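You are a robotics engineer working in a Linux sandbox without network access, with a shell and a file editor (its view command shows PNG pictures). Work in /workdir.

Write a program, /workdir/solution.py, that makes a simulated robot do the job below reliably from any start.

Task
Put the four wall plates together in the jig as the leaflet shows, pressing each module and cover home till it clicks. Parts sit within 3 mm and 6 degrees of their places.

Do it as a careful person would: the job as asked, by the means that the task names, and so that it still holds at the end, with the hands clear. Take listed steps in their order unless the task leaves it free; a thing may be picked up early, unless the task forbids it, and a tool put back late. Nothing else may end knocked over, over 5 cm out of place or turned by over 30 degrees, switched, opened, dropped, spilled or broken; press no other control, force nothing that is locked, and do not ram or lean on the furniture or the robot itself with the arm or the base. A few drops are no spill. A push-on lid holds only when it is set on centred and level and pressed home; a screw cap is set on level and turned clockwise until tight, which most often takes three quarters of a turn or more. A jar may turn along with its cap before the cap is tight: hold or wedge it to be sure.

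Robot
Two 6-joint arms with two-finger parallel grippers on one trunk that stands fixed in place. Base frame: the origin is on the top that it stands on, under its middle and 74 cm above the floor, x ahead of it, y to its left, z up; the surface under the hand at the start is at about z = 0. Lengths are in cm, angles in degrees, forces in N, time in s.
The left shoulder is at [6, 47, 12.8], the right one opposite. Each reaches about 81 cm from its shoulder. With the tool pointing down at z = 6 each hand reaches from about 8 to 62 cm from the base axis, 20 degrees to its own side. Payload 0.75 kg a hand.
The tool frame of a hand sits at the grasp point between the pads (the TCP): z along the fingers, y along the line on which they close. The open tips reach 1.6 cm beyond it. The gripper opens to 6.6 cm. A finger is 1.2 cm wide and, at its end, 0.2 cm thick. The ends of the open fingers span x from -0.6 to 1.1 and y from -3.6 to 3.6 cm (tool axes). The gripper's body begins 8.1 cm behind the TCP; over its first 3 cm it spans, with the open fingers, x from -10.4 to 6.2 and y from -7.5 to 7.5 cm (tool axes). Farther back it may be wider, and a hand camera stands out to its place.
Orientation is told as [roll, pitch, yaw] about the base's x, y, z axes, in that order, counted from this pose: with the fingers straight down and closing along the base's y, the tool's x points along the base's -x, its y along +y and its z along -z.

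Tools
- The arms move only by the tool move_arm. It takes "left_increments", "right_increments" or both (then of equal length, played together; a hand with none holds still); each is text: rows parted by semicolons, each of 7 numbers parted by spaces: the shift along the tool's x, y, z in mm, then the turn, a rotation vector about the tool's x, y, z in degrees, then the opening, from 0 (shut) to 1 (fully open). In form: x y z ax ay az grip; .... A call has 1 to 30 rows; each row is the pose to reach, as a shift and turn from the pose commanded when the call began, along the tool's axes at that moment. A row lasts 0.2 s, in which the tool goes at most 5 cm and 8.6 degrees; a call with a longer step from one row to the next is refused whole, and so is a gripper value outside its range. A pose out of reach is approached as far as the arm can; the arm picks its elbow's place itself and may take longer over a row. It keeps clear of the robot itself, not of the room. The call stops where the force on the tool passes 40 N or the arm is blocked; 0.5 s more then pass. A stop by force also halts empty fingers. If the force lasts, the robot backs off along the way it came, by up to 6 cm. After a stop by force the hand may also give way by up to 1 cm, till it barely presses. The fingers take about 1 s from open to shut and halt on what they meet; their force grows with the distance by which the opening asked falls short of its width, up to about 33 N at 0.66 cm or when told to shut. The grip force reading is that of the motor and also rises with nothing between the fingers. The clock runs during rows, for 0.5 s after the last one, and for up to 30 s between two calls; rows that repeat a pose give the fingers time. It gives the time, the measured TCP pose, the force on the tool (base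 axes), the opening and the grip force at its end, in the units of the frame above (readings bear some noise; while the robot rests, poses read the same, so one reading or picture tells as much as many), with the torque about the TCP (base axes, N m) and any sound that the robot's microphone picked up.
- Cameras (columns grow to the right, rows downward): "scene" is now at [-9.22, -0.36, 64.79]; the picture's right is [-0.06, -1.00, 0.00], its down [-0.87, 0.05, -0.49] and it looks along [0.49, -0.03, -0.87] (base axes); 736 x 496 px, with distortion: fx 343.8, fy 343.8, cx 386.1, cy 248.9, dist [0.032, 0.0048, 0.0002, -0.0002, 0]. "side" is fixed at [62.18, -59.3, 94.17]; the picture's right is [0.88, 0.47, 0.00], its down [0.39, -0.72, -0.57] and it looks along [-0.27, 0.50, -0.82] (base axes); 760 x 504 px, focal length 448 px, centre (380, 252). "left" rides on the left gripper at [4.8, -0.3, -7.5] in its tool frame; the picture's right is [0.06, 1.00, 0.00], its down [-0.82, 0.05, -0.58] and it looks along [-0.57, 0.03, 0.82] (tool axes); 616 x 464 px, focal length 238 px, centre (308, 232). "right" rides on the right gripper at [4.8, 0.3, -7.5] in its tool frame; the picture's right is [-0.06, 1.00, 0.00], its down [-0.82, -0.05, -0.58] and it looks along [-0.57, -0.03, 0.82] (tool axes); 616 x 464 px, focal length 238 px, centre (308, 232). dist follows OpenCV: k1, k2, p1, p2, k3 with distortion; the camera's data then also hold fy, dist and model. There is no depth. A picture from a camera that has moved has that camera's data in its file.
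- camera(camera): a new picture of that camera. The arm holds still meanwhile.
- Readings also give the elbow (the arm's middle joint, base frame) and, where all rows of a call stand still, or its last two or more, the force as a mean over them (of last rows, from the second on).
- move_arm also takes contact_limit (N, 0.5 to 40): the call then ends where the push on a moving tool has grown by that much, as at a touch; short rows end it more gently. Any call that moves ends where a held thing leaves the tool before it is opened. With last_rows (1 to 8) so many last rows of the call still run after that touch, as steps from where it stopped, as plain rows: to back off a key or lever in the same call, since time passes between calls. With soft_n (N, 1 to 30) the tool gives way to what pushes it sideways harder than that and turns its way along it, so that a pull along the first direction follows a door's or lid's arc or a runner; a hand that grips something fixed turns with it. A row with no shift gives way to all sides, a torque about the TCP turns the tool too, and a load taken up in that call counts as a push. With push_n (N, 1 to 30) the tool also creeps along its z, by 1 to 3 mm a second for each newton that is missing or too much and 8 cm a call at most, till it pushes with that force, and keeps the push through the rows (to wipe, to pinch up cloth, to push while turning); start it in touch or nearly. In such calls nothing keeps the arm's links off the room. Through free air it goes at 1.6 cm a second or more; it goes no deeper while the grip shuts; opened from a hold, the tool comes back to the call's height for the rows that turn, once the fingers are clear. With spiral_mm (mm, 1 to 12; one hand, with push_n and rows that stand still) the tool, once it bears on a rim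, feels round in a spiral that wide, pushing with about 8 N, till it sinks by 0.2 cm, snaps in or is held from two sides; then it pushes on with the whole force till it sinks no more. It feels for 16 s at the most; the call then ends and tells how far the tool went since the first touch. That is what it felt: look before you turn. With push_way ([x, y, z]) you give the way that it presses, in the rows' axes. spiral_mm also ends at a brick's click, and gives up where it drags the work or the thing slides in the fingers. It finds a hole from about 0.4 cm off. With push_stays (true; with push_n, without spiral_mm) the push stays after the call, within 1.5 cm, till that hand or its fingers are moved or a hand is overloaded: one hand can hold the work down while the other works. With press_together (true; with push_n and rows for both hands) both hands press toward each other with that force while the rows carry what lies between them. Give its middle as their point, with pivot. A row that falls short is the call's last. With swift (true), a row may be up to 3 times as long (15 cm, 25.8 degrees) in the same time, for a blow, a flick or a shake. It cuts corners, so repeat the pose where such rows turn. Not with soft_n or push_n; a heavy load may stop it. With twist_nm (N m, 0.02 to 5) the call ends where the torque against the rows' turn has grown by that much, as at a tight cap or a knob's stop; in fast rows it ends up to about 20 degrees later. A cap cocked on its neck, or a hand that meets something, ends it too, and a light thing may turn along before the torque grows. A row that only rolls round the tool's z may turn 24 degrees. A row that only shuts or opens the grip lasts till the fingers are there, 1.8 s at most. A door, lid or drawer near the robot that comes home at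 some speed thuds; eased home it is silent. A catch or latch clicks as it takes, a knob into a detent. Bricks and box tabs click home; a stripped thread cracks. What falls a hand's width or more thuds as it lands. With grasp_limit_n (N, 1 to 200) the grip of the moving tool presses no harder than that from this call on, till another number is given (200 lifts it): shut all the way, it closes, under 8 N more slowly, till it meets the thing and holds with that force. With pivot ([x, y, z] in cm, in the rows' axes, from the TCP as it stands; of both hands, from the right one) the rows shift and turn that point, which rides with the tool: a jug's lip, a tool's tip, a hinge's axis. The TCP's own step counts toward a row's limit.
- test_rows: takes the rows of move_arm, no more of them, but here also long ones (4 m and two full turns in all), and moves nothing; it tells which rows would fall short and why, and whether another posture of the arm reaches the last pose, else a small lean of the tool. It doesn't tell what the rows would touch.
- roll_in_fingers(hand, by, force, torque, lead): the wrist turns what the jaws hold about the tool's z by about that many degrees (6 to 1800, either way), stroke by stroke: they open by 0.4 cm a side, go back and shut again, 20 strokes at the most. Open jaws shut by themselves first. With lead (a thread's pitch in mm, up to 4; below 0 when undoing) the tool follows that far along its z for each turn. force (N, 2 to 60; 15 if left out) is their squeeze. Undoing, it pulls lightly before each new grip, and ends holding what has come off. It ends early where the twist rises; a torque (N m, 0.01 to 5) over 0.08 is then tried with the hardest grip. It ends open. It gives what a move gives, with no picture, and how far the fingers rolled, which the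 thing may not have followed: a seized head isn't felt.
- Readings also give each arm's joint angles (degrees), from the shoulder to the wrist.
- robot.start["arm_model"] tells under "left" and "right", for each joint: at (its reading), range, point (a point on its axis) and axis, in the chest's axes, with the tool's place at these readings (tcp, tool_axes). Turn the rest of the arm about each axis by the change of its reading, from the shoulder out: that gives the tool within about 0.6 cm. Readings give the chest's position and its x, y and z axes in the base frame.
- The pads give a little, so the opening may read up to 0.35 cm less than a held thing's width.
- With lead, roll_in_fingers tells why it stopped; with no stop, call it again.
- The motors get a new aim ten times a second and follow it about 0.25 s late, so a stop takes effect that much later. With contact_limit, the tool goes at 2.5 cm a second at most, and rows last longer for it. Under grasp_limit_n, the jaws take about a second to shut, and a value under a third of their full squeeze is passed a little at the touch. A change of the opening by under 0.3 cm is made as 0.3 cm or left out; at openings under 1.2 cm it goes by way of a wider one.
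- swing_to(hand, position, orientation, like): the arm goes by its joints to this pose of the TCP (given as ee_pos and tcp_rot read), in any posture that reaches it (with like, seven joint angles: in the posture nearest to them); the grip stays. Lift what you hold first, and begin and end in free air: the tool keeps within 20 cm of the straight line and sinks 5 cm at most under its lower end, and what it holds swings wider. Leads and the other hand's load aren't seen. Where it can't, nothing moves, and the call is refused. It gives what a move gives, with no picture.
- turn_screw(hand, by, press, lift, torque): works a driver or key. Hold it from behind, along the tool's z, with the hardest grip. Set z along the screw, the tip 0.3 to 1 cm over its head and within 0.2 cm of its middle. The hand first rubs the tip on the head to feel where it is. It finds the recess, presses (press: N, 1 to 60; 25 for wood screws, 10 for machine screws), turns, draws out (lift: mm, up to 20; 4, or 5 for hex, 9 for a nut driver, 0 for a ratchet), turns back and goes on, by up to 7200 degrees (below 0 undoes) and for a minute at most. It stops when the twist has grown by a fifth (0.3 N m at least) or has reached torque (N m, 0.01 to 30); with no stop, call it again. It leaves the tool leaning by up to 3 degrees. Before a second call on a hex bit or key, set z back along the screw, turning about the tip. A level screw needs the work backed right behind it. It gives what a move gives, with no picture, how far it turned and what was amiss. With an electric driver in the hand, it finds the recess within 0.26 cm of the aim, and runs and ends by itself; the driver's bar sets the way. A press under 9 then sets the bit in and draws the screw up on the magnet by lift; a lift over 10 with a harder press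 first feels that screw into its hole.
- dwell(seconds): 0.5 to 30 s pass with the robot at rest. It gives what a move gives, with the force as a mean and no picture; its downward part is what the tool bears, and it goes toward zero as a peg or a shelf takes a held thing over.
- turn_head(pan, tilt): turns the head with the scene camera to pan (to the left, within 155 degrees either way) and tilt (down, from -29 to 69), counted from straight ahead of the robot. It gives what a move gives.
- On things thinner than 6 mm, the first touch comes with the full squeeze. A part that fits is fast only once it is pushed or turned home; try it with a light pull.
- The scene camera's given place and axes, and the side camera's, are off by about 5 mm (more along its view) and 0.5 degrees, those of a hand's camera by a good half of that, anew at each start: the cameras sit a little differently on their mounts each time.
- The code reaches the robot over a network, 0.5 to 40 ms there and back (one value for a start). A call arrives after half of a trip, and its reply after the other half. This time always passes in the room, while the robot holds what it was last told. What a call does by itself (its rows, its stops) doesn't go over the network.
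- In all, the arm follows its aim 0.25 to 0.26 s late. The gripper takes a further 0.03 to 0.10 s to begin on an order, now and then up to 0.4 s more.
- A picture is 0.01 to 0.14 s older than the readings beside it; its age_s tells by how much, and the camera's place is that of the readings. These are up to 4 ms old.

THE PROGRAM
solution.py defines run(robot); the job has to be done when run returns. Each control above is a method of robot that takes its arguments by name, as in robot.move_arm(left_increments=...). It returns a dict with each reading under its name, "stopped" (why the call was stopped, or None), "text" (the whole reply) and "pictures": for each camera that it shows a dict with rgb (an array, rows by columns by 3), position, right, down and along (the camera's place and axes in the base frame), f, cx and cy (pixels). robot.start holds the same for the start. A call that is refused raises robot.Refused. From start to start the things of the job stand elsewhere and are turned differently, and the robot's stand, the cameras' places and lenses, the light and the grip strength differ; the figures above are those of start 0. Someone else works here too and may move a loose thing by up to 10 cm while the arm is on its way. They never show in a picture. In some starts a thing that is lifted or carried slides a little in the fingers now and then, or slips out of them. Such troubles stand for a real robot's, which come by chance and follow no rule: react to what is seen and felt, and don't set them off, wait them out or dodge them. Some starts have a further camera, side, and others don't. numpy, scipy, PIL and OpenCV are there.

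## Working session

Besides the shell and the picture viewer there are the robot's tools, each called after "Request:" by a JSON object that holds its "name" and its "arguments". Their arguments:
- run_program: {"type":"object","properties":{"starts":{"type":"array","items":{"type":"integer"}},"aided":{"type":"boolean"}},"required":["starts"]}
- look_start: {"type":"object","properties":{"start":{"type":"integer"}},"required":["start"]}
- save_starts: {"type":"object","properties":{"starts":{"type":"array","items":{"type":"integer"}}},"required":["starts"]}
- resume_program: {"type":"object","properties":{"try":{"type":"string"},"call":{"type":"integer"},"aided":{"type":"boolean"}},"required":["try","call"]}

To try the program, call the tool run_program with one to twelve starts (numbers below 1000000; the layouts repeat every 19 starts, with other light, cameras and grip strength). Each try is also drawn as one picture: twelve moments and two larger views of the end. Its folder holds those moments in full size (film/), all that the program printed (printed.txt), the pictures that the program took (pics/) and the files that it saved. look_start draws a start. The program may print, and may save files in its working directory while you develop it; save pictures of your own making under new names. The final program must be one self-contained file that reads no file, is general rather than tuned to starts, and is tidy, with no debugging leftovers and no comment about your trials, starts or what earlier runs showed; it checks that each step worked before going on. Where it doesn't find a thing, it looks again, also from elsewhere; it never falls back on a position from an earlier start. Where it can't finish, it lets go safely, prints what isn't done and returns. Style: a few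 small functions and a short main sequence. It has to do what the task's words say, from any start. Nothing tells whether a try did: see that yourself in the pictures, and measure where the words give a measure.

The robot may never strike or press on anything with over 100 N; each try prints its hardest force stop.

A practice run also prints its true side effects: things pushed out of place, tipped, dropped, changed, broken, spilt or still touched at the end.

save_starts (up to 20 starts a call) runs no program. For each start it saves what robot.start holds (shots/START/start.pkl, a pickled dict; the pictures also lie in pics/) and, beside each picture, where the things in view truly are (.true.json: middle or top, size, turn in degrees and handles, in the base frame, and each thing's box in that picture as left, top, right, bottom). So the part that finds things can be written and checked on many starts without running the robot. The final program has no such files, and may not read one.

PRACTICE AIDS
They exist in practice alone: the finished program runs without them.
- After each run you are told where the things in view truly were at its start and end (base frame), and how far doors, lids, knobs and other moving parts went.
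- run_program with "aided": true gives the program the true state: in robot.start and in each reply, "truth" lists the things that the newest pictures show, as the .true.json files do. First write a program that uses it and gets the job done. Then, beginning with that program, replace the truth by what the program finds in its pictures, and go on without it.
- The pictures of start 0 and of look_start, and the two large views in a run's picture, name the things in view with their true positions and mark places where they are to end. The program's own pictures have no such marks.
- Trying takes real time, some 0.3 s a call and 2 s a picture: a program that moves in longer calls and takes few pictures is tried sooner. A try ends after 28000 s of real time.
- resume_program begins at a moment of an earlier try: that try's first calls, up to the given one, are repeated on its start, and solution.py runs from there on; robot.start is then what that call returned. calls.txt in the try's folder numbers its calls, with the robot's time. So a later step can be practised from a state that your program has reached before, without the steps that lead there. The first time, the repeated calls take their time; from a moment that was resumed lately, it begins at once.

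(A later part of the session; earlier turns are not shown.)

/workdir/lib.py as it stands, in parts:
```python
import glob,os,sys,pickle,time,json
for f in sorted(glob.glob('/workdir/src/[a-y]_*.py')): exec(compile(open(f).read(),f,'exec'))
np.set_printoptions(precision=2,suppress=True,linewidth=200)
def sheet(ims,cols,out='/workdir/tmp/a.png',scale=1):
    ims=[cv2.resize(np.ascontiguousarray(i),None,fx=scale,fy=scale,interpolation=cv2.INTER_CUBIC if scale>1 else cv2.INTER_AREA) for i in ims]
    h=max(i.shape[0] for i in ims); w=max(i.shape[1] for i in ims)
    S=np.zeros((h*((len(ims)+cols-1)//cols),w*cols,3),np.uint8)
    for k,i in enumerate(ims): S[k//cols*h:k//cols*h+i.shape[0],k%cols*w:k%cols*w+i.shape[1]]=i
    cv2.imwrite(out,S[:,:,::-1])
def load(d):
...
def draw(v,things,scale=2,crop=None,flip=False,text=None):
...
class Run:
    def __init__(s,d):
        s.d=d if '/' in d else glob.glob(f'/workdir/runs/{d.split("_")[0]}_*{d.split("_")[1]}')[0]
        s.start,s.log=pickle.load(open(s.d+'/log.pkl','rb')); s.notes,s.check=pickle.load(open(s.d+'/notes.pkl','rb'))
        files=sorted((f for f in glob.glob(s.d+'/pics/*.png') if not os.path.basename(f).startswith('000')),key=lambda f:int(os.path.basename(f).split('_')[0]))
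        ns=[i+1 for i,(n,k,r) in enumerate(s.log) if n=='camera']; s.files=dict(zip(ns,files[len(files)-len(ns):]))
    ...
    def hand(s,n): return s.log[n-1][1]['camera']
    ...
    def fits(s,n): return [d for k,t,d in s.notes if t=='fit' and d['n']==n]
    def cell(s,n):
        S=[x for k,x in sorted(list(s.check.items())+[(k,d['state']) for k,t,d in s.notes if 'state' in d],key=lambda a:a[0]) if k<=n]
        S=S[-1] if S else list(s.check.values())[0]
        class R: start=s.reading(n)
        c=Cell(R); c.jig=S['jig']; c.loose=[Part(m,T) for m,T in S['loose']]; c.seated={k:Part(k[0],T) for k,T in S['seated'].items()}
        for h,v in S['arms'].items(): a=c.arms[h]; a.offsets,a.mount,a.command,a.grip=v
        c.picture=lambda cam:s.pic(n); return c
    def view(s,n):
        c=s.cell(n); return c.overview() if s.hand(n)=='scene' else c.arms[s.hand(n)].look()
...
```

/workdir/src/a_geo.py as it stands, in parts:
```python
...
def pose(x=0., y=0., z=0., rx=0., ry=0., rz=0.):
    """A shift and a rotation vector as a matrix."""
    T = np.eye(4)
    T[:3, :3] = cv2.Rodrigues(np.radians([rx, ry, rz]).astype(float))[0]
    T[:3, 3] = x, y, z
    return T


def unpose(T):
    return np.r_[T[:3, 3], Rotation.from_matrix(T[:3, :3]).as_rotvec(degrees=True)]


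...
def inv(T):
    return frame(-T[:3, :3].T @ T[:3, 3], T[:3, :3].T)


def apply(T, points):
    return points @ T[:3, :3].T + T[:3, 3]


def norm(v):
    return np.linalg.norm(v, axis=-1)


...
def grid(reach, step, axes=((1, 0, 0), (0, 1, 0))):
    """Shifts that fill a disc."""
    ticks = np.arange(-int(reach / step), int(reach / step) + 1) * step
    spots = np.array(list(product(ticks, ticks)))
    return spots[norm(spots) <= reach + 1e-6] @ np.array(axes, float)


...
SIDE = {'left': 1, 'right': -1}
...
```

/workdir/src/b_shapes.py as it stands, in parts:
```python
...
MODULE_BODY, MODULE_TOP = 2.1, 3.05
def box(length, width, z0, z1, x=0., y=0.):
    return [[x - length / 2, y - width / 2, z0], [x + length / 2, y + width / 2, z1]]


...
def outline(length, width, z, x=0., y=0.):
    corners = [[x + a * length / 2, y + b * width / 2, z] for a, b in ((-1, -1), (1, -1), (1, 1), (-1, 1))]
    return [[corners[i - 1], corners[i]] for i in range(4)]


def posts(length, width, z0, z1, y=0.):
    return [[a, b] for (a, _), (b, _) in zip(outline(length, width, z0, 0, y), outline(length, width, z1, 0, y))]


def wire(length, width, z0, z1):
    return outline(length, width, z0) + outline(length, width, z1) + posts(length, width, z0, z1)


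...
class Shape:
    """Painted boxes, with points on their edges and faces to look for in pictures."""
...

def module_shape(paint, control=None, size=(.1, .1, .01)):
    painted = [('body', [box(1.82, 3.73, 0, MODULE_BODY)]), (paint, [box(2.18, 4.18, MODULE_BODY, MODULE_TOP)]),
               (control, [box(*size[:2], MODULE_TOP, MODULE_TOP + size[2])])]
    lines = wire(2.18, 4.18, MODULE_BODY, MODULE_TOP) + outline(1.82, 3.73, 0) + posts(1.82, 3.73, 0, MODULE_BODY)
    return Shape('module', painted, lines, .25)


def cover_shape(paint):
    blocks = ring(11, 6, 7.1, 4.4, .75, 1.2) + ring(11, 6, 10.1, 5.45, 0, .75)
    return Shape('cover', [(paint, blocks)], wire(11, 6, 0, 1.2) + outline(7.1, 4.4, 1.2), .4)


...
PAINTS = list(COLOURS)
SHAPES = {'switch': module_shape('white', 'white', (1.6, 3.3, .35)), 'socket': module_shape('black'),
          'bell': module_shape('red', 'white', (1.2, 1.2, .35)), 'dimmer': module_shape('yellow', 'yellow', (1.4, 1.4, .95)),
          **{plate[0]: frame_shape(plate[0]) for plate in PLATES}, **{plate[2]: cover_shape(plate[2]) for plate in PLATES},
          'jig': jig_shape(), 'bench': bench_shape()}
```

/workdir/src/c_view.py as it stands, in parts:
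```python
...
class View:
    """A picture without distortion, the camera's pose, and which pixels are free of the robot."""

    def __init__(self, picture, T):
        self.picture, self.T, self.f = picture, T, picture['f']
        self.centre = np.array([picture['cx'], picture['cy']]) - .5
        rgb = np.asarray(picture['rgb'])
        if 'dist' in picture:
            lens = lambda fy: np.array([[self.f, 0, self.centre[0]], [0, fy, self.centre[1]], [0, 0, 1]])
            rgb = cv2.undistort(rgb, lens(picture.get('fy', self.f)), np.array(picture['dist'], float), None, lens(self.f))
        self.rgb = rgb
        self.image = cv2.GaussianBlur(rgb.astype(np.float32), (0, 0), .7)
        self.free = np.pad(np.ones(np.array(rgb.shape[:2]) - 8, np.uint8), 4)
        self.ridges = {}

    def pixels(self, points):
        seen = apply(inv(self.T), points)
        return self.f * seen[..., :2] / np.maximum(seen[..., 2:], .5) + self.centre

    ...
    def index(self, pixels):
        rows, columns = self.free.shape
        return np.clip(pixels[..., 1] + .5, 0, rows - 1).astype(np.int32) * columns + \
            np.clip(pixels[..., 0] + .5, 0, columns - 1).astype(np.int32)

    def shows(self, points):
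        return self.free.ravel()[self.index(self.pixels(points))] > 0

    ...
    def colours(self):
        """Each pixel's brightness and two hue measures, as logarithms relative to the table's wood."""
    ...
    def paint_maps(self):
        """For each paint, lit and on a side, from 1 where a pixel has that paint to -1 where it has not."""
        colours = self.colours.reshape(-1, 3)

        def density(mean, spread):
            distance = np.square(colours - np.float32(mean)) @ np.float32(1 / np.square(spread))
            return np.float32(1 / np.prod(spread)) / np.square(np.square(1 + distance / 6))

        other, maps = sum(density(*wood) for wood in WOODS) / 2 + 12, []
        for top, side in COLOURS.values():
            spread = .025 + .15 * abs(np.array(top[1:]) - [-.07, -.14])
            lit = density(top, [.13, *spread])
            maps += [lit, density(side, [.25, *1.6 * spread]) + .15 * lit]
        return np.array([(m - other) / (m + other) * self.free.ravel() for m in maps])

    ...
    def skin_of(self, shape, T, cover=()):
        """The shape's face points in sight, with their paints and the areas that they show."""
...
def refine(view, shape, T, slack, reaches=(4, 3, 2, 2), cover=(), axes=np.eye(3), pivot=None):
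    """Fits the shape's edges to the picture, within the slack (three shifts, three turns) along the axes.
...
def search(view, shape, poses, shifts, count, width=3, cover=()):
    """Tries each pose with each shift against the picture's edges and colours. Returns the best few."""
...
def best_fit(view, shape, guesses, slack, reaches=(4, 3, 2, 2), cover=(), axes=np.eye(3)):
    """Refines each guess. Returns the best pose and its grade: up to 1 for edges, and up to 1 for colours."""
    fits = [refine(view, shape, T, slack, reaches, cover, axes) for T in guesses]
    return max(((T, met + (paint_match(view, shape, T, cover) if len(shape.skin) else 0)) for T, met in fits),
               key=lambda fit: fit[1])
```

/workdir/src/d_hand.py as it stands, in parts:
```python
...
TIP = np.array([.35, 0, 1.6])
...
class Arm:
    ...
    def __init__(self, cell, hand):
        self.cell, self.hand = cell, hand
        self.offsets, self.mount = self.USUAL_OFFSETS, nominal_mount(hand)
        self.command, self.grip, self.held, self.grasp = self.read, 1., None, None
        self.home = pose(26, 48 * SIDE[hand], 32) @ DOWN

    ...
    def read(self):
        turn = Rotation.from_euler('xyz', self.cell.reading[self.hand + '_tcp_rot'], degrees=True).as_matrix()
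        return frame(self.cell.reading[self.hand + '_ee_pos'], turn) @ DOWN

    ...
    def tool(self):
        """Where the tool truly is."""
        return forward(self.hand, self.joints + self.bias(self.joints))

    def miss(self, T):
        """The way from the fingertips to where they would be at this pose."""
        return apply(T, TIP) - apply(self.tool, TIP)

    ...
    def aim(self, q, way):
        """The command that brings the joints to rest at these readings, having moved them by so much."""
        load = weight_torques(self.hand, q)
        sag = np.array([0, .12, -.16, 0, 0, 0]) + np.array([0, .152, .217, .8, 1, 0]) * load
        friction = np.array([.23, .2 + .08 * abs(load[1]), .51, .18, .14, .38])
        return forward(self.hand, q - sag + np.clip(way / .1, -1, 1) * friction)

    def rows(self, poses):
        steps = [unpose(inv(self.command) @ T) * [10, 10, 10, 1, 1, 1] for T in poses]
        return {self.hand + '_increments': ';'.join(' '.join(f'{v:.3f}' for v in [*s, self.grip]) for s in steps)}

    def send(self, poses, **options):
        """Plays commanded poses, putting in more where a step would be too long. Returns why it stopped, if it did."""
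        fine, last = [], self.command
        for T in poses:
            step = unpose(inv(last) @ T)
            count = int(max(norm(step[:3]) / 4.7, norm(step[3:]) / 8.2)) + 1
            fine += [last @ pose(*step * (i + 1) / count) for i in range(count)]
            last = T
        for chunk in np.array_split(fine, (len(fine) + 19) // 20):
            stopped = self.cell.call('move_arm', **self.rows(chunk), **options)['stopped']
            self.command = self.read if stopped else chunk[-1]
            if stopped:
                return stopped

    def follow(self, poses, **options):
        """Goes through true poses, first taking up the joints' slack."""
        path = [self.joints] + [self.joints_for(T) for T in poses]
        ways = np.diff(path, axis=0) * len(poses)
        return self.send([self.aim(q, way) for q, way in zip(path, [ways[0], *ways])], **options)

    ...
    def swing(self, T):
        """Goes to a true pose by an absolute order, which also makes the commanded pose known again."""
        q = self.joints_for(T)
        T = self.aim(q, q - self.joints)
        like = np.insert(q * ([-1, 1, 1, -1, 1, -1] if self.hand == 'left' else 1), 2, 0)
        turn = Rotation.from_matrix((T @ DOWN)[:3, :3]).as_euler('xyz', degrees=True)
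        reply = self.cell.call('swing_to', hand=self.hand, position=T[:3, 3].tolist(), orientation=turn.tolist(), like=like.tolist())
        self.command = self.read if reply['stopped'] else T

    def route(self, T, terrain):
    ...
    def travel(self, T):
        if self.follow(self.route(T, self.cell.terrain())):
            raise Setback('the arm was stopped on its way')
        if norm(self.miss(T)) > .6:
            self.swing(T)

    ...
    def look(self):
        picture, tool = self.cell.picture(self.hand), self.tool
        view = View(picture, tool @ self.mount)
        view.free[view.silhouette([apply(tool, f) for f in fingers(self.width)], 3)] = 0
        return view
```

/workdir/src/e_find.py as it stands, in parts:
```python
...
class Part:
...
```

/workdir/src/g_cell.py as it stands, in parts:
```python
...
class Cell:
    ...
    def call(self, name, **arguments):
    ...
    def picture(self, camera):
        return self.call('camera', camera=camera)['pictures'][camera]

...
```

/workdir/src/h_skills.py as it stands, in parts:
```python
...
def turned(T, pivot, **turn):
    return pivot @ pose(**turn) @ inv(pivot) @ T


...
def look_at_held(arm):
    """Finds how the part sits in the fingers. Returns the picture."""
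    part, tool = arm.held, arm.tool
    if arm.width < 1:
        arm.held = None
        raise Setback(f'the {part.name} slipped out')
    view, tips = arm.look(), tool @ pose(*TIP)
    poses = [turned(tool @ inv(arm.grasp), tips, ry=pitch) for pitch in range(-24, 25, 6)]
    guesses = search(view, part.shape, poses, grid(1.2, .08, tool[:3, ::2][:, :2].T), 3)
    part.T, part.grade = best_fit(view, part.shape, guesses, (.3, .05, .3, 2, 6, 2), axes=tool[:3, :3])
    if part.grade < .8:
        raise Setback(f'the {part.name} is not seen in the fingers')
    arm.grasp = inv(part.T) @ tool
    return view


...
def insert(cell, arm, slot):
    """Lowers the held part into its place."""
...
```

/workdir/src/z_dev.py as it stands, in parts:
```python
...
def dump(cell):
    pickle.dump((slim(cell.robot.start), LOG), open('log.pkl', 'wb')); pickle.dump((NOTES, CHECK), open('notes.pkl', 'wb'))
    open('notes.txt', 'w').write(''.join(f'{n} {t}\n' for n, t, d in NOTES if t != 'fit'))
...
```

View /workdir/tmp/a.png

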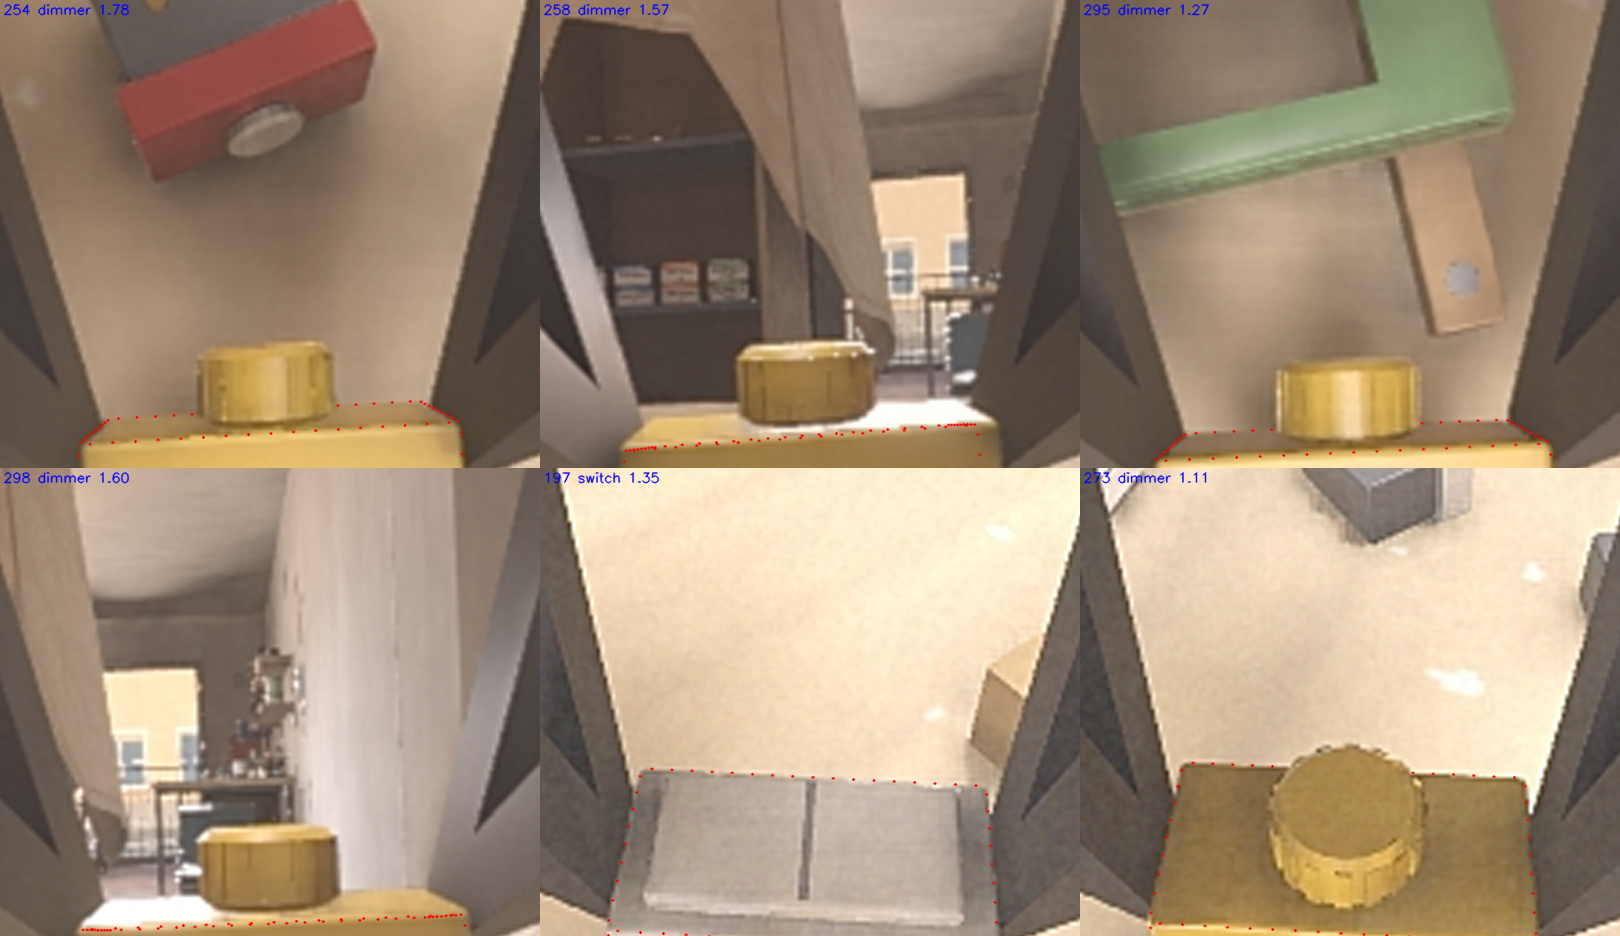

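View /workdir/tmp/b.png

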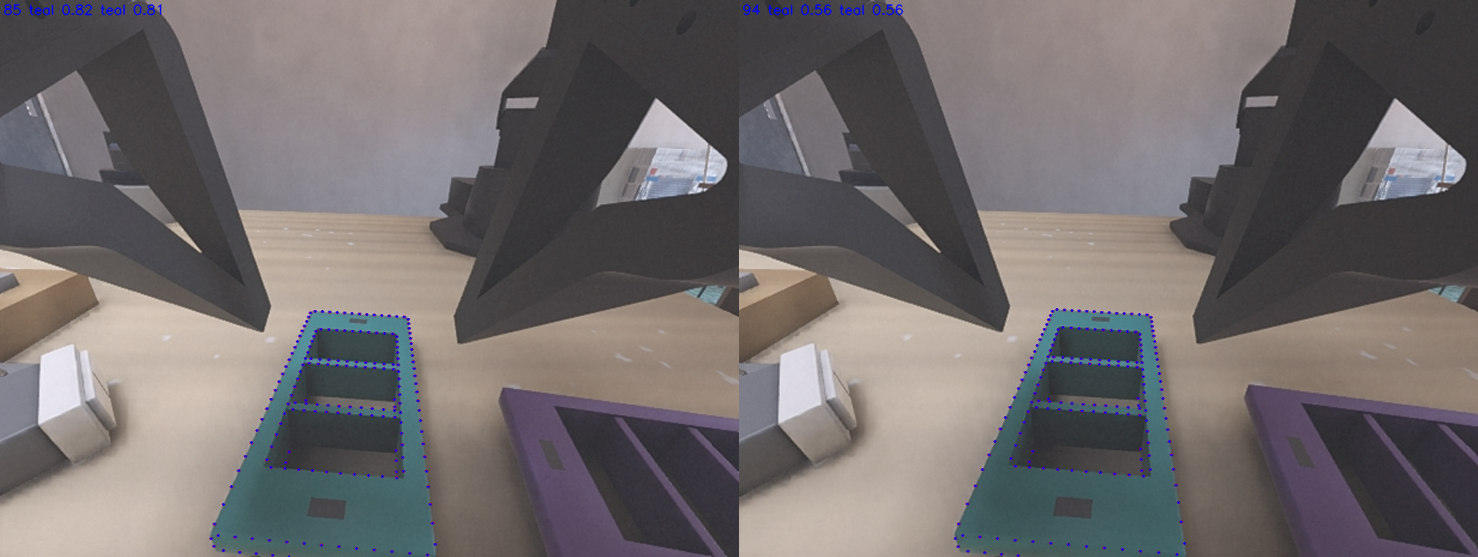

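```bash
cd /workdir; cat > /tmp/c1.py <<'EOF'
import sys; sys.path.insert(0,'/workdir')
from lib import *
D=pickle.load(open('tmp/hover.pkl','rb')); S={p:[] for p in PAINTS}; W=[]
def add(v,name,T):
    sh=SHAPES[name]; P,paint,area=v.skin_of(sh,T,[(SHAPES['jig'],pose(0,0,-50))]); k=v.shows(P); C=v.colours.reshape(-1,3)[v.index(v.pixels(P))]
    for p in set(paint[k]):
        m=k&(paint==p)
        if area[m].sum()>1.5: S[PAINTS[p//2]].append(np.r_[np.median(C[m],0),p%2,norm(T[:3,3]-v.T[:3,3])])
for s,L in D.items():
    for pic,T,free,rec,about,Tool in L:
        v=View(pic,T); v.free=free
        for name,T1 in rec: add(v,name,T1)
for r in ('007_1901','007_1902'):
    R=Run(r)
    for n in R.files:
        if R.hand(n)!='scene' and n>40:
            v=R.view(n)
            for f in R.fits(n):
                if f['name']!='jig' and refine(v,SHAPES[f['name']],f['T'],[.01]*6,(2,))[1]>.75: add(v,f['name'],f['T'])
pickle.dump(S,open('tmp/closecol.pkl','wb'))
im=np.full((900,1800,3),255,np.uint8); cols=dict(grey=(128,128,128),orange=(255,128,0),teal=(0,128,128),purple=(128,0,200),white=(0,0,255),green=(0,200,0),blue=(80,160,255),pink=(255,120,180),red=(220,0,0),yellow=(200,180,0),black=(0,0,0),body=(120,60,20))
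for p,X in S.items():
    X=np.array(X); print(p,len(X),np.percentile(X[:,:3],[3,50,97],axis=0).T.round(2).tolist())
    for x in X:
        cv2.circle(im,(int(450+500*x[1]),int(450-500*x[2])),2,cols[p],-1); cv2.circle(im,(int(1550+350*x[0]),int(800-700*norm(x[1:3]-[-.04,-.11]))),2,cols[p],-1)
cv2.imwrite('tmp/a.png',im[:,:,::-1])
EOF
python3 /tmp/c1.py
```

```text
grey 46 [[-1.03, -0.43, 0.02], [-0.09, -0.07, -0.03], [-0.17, -0.14, -0.09]]
orange 48 [[-1.15, -0.61, -0.11], [0.23, 0.35, 0.41], [-0.02, 0.2, 0.35]]
teal 90 [[-1.04, -0.33, 0.29], [-0.62, -0.45, -0.18], [-0.16, -0.09, -0.03]]
purple 42 [[-0.94, -0.49, -0.11], [-0.01, 0.06, 0.1], [-0.54, -0.44, -0.26]]
white 140 [[-0.2, 0.16, 0.43], [-0.11, -0.06, 0.0], [-0.16, -0.12, -0.02]]
green 16 [[-0.42, -0.22, -0.03], [-0.31, -0.24, -0.15], [0.07, 0.12, 0.15]]
blue 18 [[-0.28, -0.12, 0.07], [-0.37, -0.31, -0.17], [-0.39, -0.36, -0.25]]Traceback (most recent call last):
  File "/tmp/c1.py", line 23, in <module>
    X=np.array(X); print(p,len(X),np.percentile(X[:,:3],[3,50,97],axis=0).T.round(2).tolist())
                                                ~^^^^^^
IndexError: too many indices for array: array is 1-dimensional, but 2 were indexed
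```

View /workdir/tmp/a.png

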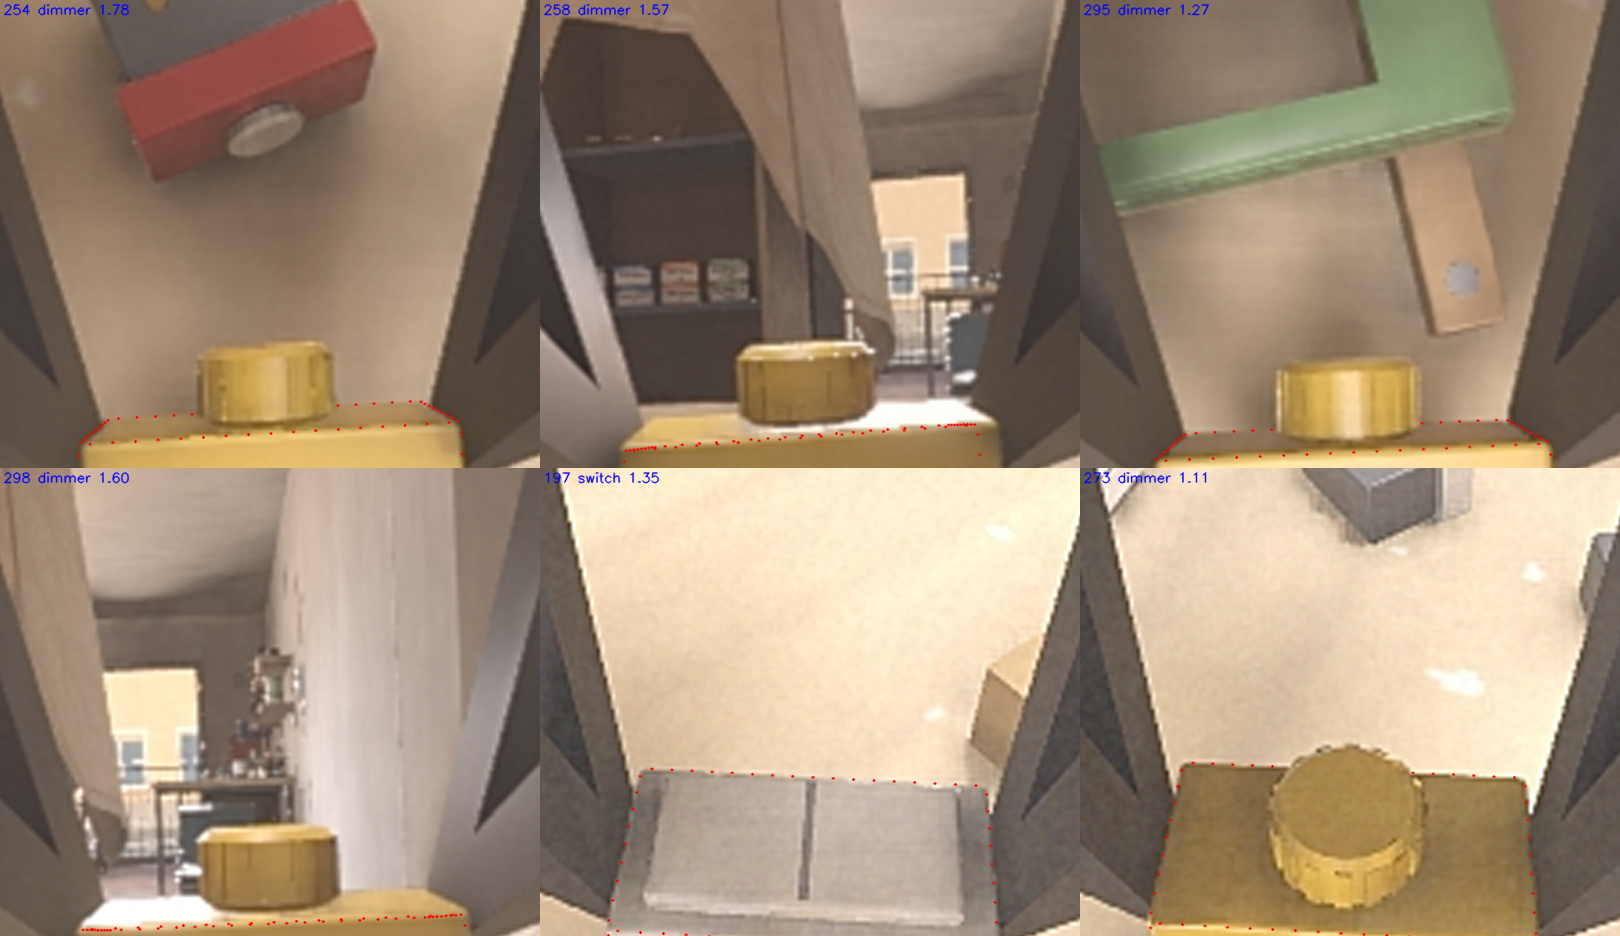

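```bash
cd /workdir; sed -i 's/^for p,X in S.items():/for p,X in S.items():\n    if not X: continue/' /tmp/c1.py; python3 /tmp/c1.py | tail -4; cat > /tmp/c2.py <<'EOF'
import sys; sys.path.insert(0,'/workdir')
from lib import *
R=Run('007_1902'); M=np.array([[1/3,1,0],[1/3,-1,1],[1/3,0,-1]],np.float32)
for h in SIDE:
  out=[]
  for n in R.files:
    if R.hand(n)==h:
        v=R.view(n); raw=np.log(v.image+8)@M; ref=(raw-v.colours)[v.free>0].mean(0); out.append((n,*ref.round(2).tolist(), int(np.median(v.rgb[v.free==0]))))
  print(h,' '.join('%d:%.2f,%.2f,%.2f,%d'%o for o in out))
EOF
python3 /tmp/c2.py
```

```text
red 37 [[-0.72, -0.45, -0.24], [0.31, 0.6, 0.73], [-0.11, -0.07, -0.0]]
yellow 97 [[-0.64, -0.2, 0.23], [-0.0, 0.09, 0.15], [0.19, 0.42, 0.61]]
black 99 [[-0.92, -0.67, -0.28], [-0.1, -0.06, 0.01], [-0.18, -0.16, -0.01]]
body 309 [[-0.91, -0.43, -0.14], [-0.1, -0.07, 0.01], [-0.19, -0.16, -0.02]]
left 6:5.25,0.14,0.19,64 8:5.27,0.14,0.19,63 10:5.29,0.14,0.19,68 12:5.29,0.13,0.18,61 14:5.22,0.14,0.19,62 16:5.30,0.13,0.18,56 18:5.25,0.15,0.19,62 20:5.30,0.13,0.19,64 42:5.08,0.16,0.21,58 49:5.09,0.17,0.21,58 51:5.21,0.14,0.19,56 53:5.32,0.13,0.19,62 62:5.23,0.14,0.19,59 67:5.05,0.16,0.20,54 73:5.03,0.18,0.21,59 76:5.31,0.13,0.18,57 78:5.40,0.11,0.17,62 83:5.26,0.13,0.18,54 89:5.09,0.17,0.21,60 96:5.05,0.17,0.21,57 99:4.97,0.17,0.21,56 130:5.04,0.17,0.20,61 136:4.99,0.17,0.20,54 139:5.02,0.16,0.20,51 173:5.28,0.13,0.19,59 180:5.23,0.14,0.19,56 183:5.23,0.15,0.20,68 191:5.15,0.15,0.20,58 197:5.26,0.15,0.20,70 199:5.21,0.15,0.19,60 201:5.25,0.14,0.18,56 216:5.13,0.15,0.19,57 267:5.16,0.16,0.20,64 273:5.16,0.16,0.21,67 275:5.21,0.13,0.17,57 278:5.22,0.15,0.20,59 308:5.23,0.14,0.18,62 315:5.30,0.13,0.18,67 317:5.21,0.13,0.17,59 320:5.04,0.15,0.20,47 347:5.12,0.15,0.21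,60 353:5.04,0.16,0.21,58 355:5.35,0.12,0.17,67 358:5.14,0.15,0.20,54
right 23:5.22,0.17,0.21,55 25:5.28,0.16,0.20,59 27:4.98,0.17,0.20,44 29:5.19,0.17,0.21,52 31:5.12,0.17,0.21,50 33:5.25,0.15,0.19,55 35:5.14,0.16,0.20,49 37:5.11,0.16,0.20,49 107:5.06,0.18,0.21,50 113:5.08,0.18,0.21,51 115:5.00,0.16,0.20,52 117:4.84,0.15,0.19,44 125:5.06,0.17,0.20,55 147:5.07,0.18,0.21,49 153:5.03,0.18,0.21,45 155:4.85,0.19,0.22,49 158:4.87,0.20,0.22,50 167:4.91,0.19,0.22,52 221:4.95,0.17,0.21,47 225:4.96,0.18,0.20,50 234:5.05,0.17,0.20,55 237:5.05,0.18,0.21,50 245:5.01,0.17,0.21,46 254:5.09,0.17,0.21,52 258:5.09,0.17,0.21,50 288:4.95,0.17,0.20,50 295:5.02,0.17,0.19,60 298:5.22,0.17,0.21,58 330:5.05,0.18,0.22,48 336:5.13,0.18,0.22,50 339:5.10,0.17,0.21,50
```

View /workdir/tmp/a.png

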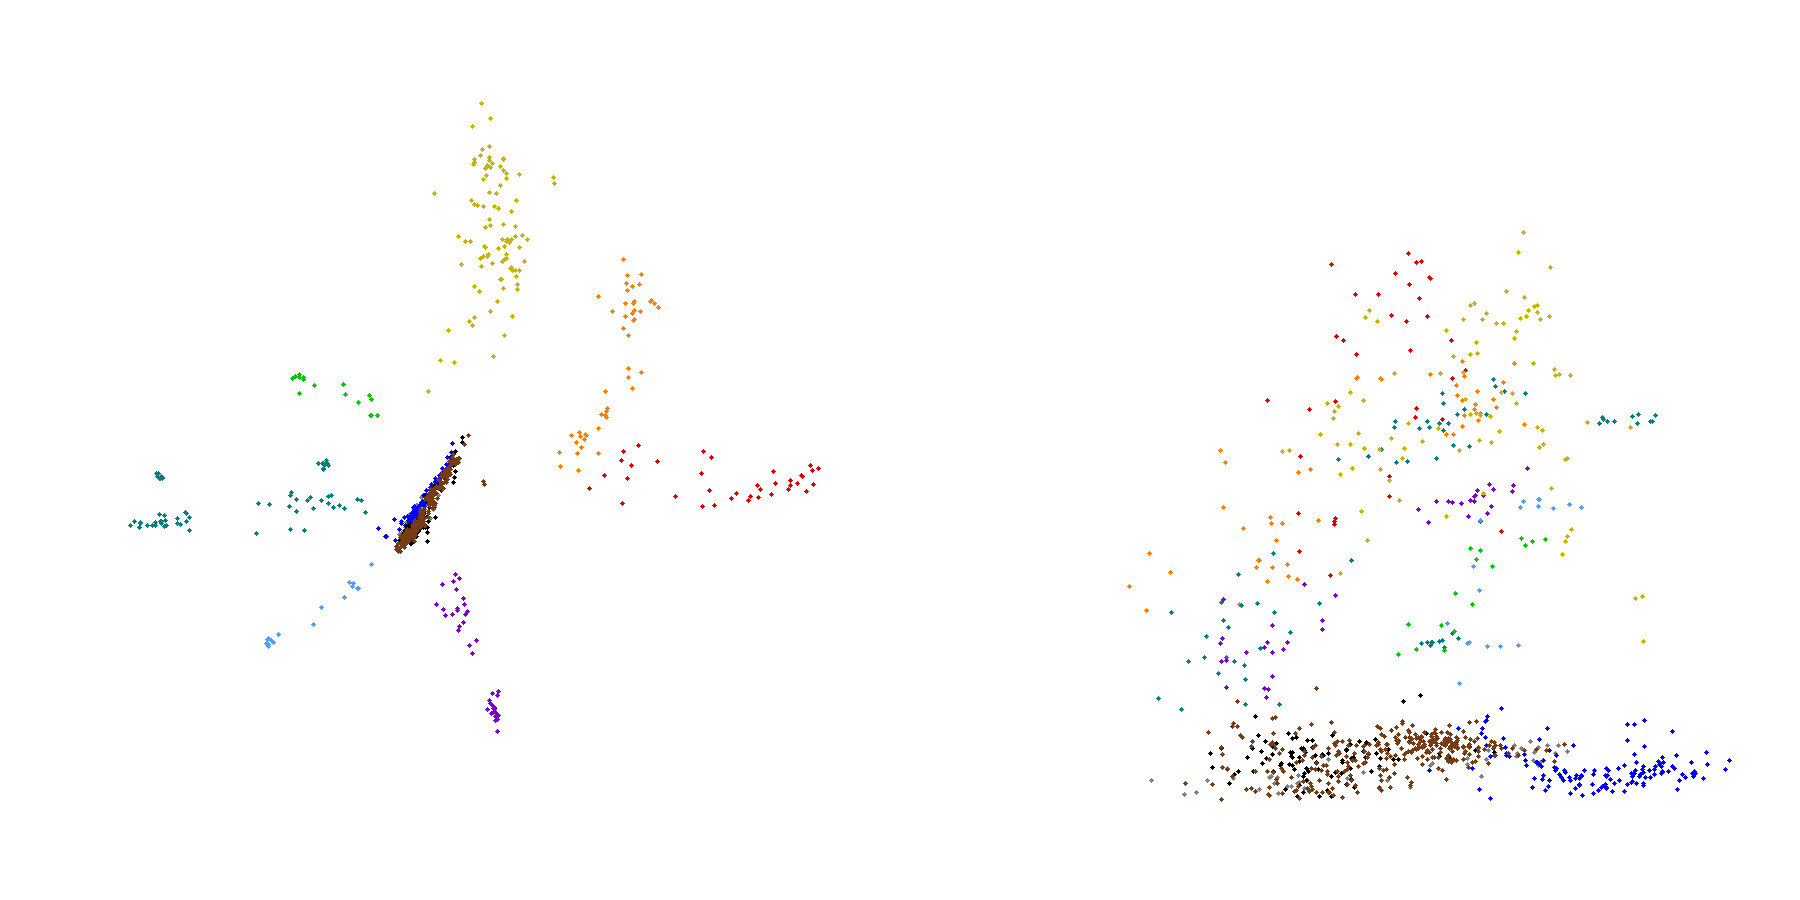

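```bash
cd /workdir; cat > /tmp/c3.py <<'EOF'
import sys; sys.path.insert(0,'/workdir')
from lib import *
D=pickle.load(open('tmp/hover.pkl','rb')); C={n:[] for n in('switch','bell','dimmer','socket')}; Sd={n:[] for n in C}
def rect(v,T,o,a,b,la,lb,k=70):
    u,w=np.meshgrid((np.arange(int(la*k))+.5)/k-la/2,(np.arange(int(lb*k))+.5)/k-lb/2); P=apply(T,np.array(o)+u[...,None]*a+w[...,None]*b)
    im=cv2.remap(v.rgb,v.pixels(P).astype(np.float32),None,cv2.INTER_CUBIC); im=np.clip((im-float(im.min()))*255./(im.max()-im.min()),0,255).astype(np.uint8); im=(255*(im/255.)**.7).astype(np.uint8)
    for x in np.arange(-2,2.1,.5):
        for y in np.arange(-2,2.1,.5): cv2.circle(im,(int((x+la/2)*k),int((y+lb/2)*k)),1,(0,255,0) if x==0 or y==0 else (0,0,255),-1)
    return im
for s,L in D.items():
    for pic,T,free,rec,about,Tool in L:
        for name,T1 in rec:
            if name in C:
                e=(inv(T1)@T)[:3,3]; d=e-[0,0,3]; C[name].append((d[2]/norm(d)**2.5,pic,T,T1)); d=e-[0,0,1.5]; Sd[name].append((abs(d[0])/norm(d)**1.5,pic,T,T1,np.sign(d[0])))
ims=[]
for name in C:
    for _,pic,T,T1 in sorted(C[name],key=lambda c:-c[0])[:2]: ims.append(rect(View(pic,T),T1,[0,0,3.05+{'switch':.35,'bell':.35,'dimmer':.95,'socket':0}[name]],np.array([0,1,0]),np.array([1,0,0]),5,4))
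    for _,pic,T,T1,sg in sorted(Sd[name],key=lambda c:-c[0])[:2]: ims.append(rect(View(pic,T),T1,[sg*.91,0,2],np.array([0,1,0]),np.array([0,0,-1]),5,4.6))
sheet(ims,4)
EOF
python3 /tmp/c3.py
```

```text
(no output)
```

View /workdir/tmp/a.png

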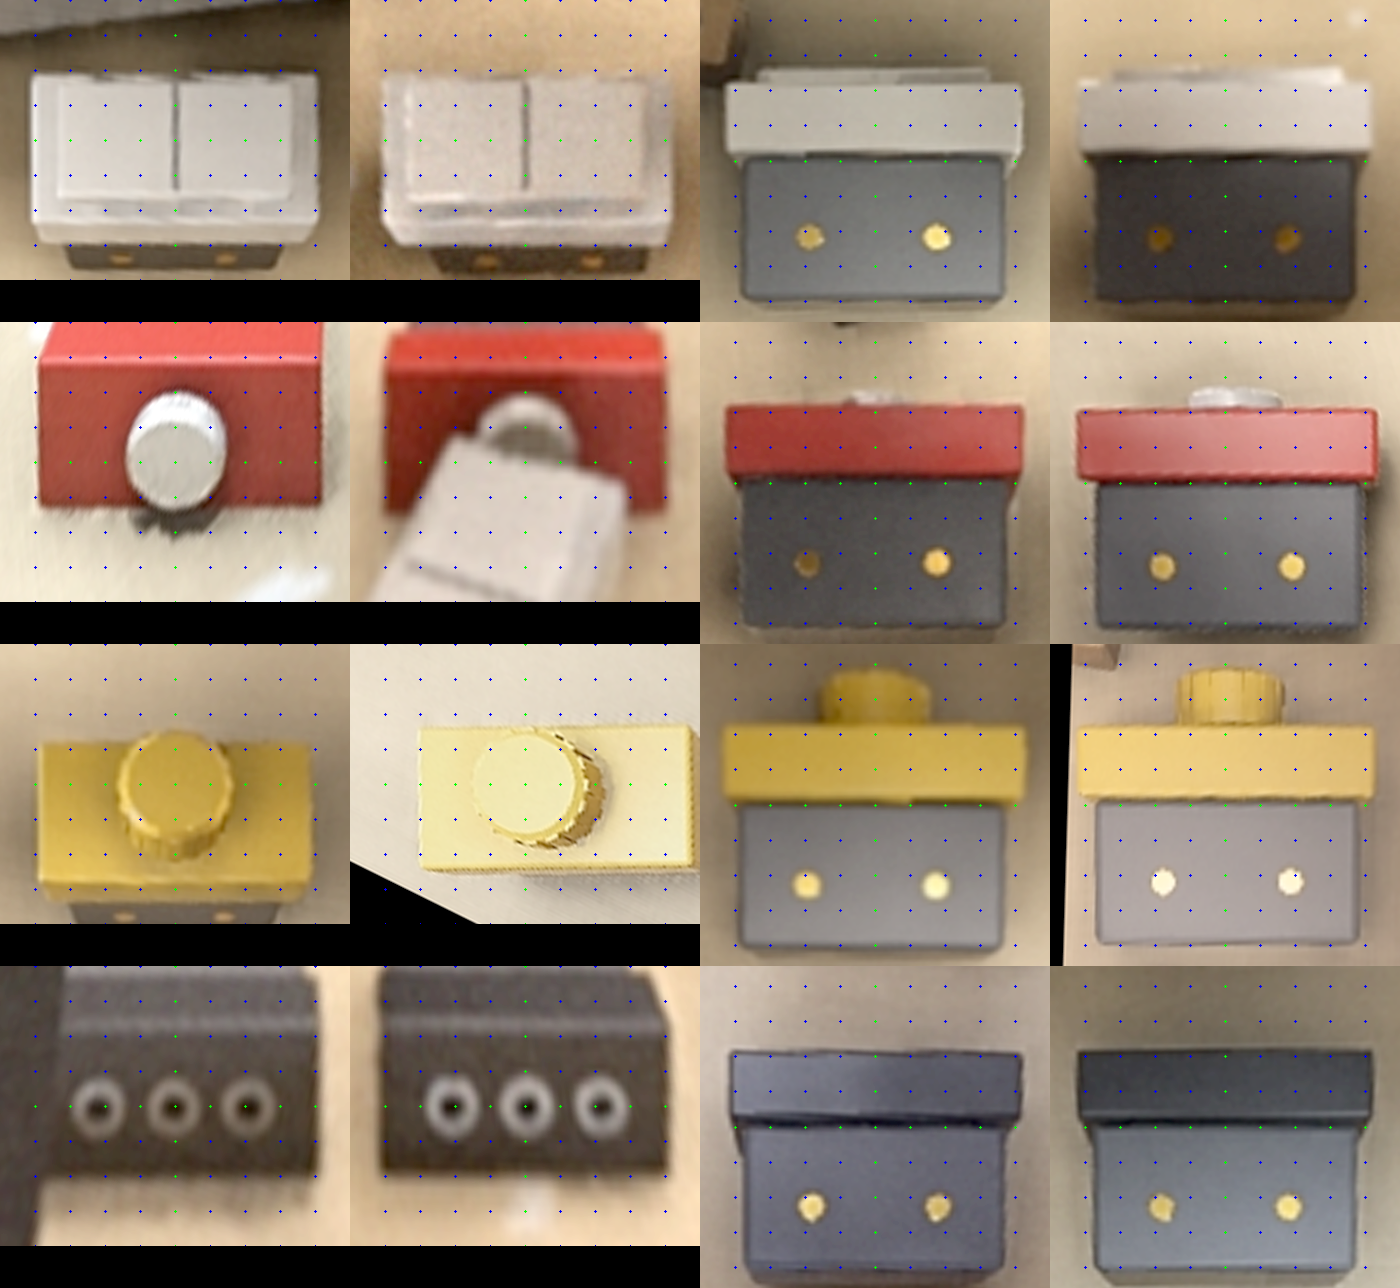

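```bash
cd /workdir; python3 - <<'EOF'
def sub(f,a,b):
    s=open('/workdir/src/'+f).read(); assert s.count(a)==1,(f,a,s.count(a)); open('/workdir/src/'+f,'w').write(s.replace(a,b))
open('/workdir/sub.py','w').write('''def sub(f,a,b):
    f='/workdir/src/'+next(x for x in __import__('os').listdir('/workdir/src') if x.startswith(f+'_')); s=open(f).read(); assert s.count(a)==1,(f,a,s.count(a)); open(f,'w').write(s.replace(a,b))
def between(f,a,b,new):
    f='/workdir/src/'+next(x for x in __import__('os').listdir('/workdir/src') if x.startswith(f+'_')); s=open(f).read(); i=s.index(a); j=s.index(b,i+1) if b else len(s); open(f,'w').write(s[:i]+new+s[j:])
''')
from sub import *
sub('b','''def wire(''','''def circle(radius, count, T):
    corners = [apply(T @ pose(rz=360 * (i + .5) / count), np.array([radius / np.cos(np.pi / count), 0, 0])) for i in range(count)]
    return [[corners[i - 1], corners[i]] for i in range(count)]


def wire(''')
between('b','def module_shape','def cover_shape','''def module_shape(paint, marks, control=None, size=(.1, .1, .01)):
    painted = [('body', [box(1.82, 3.73, 0, MODULE_BODY)]), (paint, [box(2.18, 4.18, MODULE_BODY, MODULE_TOP)]),
               (control, [box(*size[:2], MODULE_TOP, MODULE_TOP + size[2])])]
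    lines = wire(2.18, 4.18, MODULE_BODY, MODULE_TOP) + outline(1.82, 3.73, 0) + posts(1.82, 3.73, 0, MODULE_BODY)
    contacts = [line for x, y in product((-.92, .92), repeat=2) for line in circle(.18, 4, pose(x, y, .9, ry=90))]
    return Shape('module', painted, lines + contacts + marks, .25)


''')
between('b',"SHAPES = {","          **{plate[0]","""SHAPES = {'switch': module_shape('white', outline(1.64, 3.34, 3.38), 'white', (1.6, 3.3, .33)),
          'socket': module_shape('black', [line for y in (-1.07, 0, 1.07) for line in circle(.37, 8, pose(0, y, MODULE_TOP))]),
          'bell': module_shape('red', circle(.65, 14, pose(z=3.38)), 'white', (1.2, 1.2, .33)),
          'dimmer': module_shape('yellow', circle(.74, 16, pose(z=4)), 'yellow', (1.3, 1.3, .95)),
""")
sub('c','''    def __init__(self, picture, T):
        self.picture, self.T, self.f = picture, T, picture['f']''','''    def __init__(self, picture, T, shaded=False):
        self.picture, self.T, self.shaded, self.f = picture, T, shaded, picture['f']''')
sub('c','''            lit = density(top, [.13, *spread])
            maps += [lit, density(side, [.25, *1.6 * spread]) + .15 * lit]''','''            lit, dim = density(top, [.13, *spread]), density(side, [.25, *1.6 * spread])
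            if self.shaded:
                maps += [lit + dim + density(np.add(top, (-.35, 0, 0)), [.22, *1.3 * spread])] * 2
            else:
                maps += [lit, dim + .15 * lit]''')
sub('d','View(picture, tool @ self.mount)','View(picture, tool @ self.mount, shaded=True)')
sub('d','''        return self.send([self.aim(q, way) for q, way in zip(path, [ways[0], *ways])], **options)''','''        aims = [self.aim(q, way) for q, way in zip(path, [ways[0], *ways])]
        return self.send(aims + aims[-1:] * 2, **options)''')
sub('d','''            stopped = self.cell.call('move_arm', **self.rows(chunk), **options)['stopped']
            self.command = self.read if stopped else chunk[-1]
            if stopped:
                return stopped''','''            reply = self.cell.call('move_arm', **self.rows(chunk), **options)
            self.command = self.read if reply['stopped'] else chunk[-1]
            self.adrift |= bool(reply['stopped']) or 'out of reach' in reply['text']
            if reply['stopped']:
                return reply['stopped']''')
sub('d','''        self.command = self.read if reply['stopped'] else T
''','''        self.command, self.adrift = (self.read, True) if reply['stopped'] else (T, False)
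''')
sub('d','self.command, self.grip, self.held, self.grasp = self.read, 1., None, None','self.command, self.adrift, self.grip = self.read, False, 1.\n        self.held, self.grasp = None, None')
sub('d','if norm(self.miss(T)) > .6:','if self.adrift or norm(self.miss(T)) > .45:')
between('h',"    view, tips = arm.look()","    if part.grade < .8","""    view, tips, expected, axes = arm.look(), tool @ pose(*TIP), tool @ inv(arm.grasp), tool[:3, :3]
    poses = [turned(expected, tips, ry=pitch) for pitch in range(-24, 25, 4)]
    guesses = search(view, part.shape, poses, grid(1.2, .08, axes[:, ::2].T), 5)
    kept, slid = (best_fit(view, part.shape, g, (.15, .05, .15, 1, 3, 1), axes=axes) for g in ([expected], guesses))
    part.T, part.grade = slid if slid[1] > kept[1] + .12 else kept
""")
EOF
cat > /tmp/h1.py <<'EOF'
import sys; sys.path.insert(0,'/workdir')
from lib import *
R=Run(sys.argv[1]); ims=[]; first=None
for i,(n,t,d) in enumerate(R.notes):
    if t.startswith('held') or 'SETBACK in look_at_held' in t:
        f=R.fits(n)[0]; c=R.cell(n); arm=c.arms[R.hand(n)]; arm.held=Part(f['name'],f['T'])
        if R.notes[i+1][1].startswith('done take'): g=inv(f['T'])@arm.tool
        arm.grasp=g; t0=time.time()
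        try: v=look_at_held(arm)
        except Setback as e: print(e)
        if R.notes[i+1][1].startswith('done take'): g=arm.grasp
        print(n,f['name'],'%.2f'%arm.held.grade,unpose(inv(g)@arm.grasp),'%.1f'%(time.time()-t0))
        if SHAPES[f['name']].kind=='module': ims.append(draw(v,[(arm.held.shape,arm.held.T)],2,(218,110,398,260),True,str(n)))
sheet(ims[:20],5)
EOF
python3 /tmp/h1.py 007_1902; python3 - <<'EOF'
import sys; sys.path.insert(0,'/workdir')
from lib import *
R=Run('007_1902'); ims=[]
for n in(284,327):
    v=R.view(n); c=R.cell(n); ims.append(draw(v,[(p.shape,p.T) for p in c.loose+list(c.seated.values())],2.5,(130,160,660,330)))
sheet(ims,1,'tmp/b.png')
EOF
```

```text
49 grey 1.92 [0. 0. 0. 0. 0. 0.] 0.3
51 grey 1.89 [ 0.02 -0.   -0.03 -0.01  0.03  0.06] 0.3
53 grey 1.84 [ 0.02 -0.   -0.02 -0.04 -0.02  0.07] 0.2
73 orange 1.82 [0. 0. 0. 0. 0. 0.] 0.2
76 orange 1.58 [ 0.   -0.   -0.01 -0.05  0.05  0.  ] 0.2
78 orange 1.48 [ 0.01 -0.   -0.01  0.03 -0.06  0.04] 0.2
96 teal 1.72 [0. 0. 0. 0. 0. 0.] 0.2
99 teal 1.72 [-0.01  0.    0.01 -0.01 -0.01  0.01] 0.2
113 teal 1.84 [0. 0. 0. 0. 0. 0.] 0.2
115 teal 1.81 [ 0.    0.   -0.   -0.06 -0.09 -0.01] 0.2
117 teal 1.77 [ 0.01  0.   -0.    0.05 -0.15 -0.02] 0.2
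136 purple 1.72 [0. 0. 0. 0. 0. 0.] 0.2
139 purple 1.74 [ 0.02  0.   -0.02  0.07 -0.12  0.07] 0.2
153 purple 1.82 [0. 0. 0. 0. 0. 0.] 0.2
155 purple 1.71 [ 0.01 -0.   -0.02 -0.09  0.06  0.  ] 0.2
158 purple 1.62 [ 0.01 -0.   -0.02 -0.02 -0.09 -0.02] 0.2
180 switch 1.55 [0. 0. 0. 0. 0. 0.] 0.2
183 switch 1.55 [-0.07 -0.01  0.05 -0.11  1.98  0.06] 0.2
197 switch 1.78 [0. 0. 0. 0. 0. 0.] 0.2
199 switch 1.45 [ 0.01 -0.   -0.01 -0.12 -0.37 -0.04] 0.2
201 switch 1.48 [-0.03  0.03 -0.    0.29  0.64  0.02] 0.2
234 dimmer 1.74 [0. 0. 0. 0. 0. 0.] 0.2
237 dimmer 1.69 [ 0.08 -0.03  0.03 -0.07 -2.57  0.45] 0.2
254 dimmer 1.72 [0. 0. 0. 0. 0. 0.] 0.2
258 dimmer 1.57 [-0.02 -0.   -0.   -0.15  0.95  0.13] 0.2
273 dimmer 1.75 [0. 0. 0. 0. 0. 0.] 0.2
275 dimmer 1.46 [ 0.   -0.    0.01 -0.05 -0.14 -0.1 ] 0.2
278 dimmer 1.61 [ 0.    0.   -0.02 -0.12  0.15 -0.16] 0.2
295 dimmer 1.21 [0. 0. 0. 0. 0. 0.] 0.2
298 dimmer 1.60 [-0.02  0.01  0.01  0.16  0.68 -0.11] 0.2
315 dimmer 1.64 [0. 0. 0. 0. 0. 0.] 0.2
317 dimmer 1.49 [-0.02 -0.02  0.05 -0.15 -0.28 -0.03] 0.2
320 dimmer 1.61 [ 0.01 -0.02 -0.02 -0.22 -0.15 -0.16] 0.2
336 dimmer 1.77 [0. 0. 0. 0. 0. 0.] 0.2
339 dimmer 1.58 [-0.02 -0.01  0.01 -0.15  0.67  0.09] 0.2
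353 dimmer 1.74 [0. 0. 0. 0. 0. 0.] 0.2
355 dimmer 1.50 [-0.01 -0.01  0.03  0.13 -0.23  0.17] 0.2
358 dimmer 1.65 [ 0.01  0.01 -0.02 -0.11 -0.05 -0.06] 0.2
```

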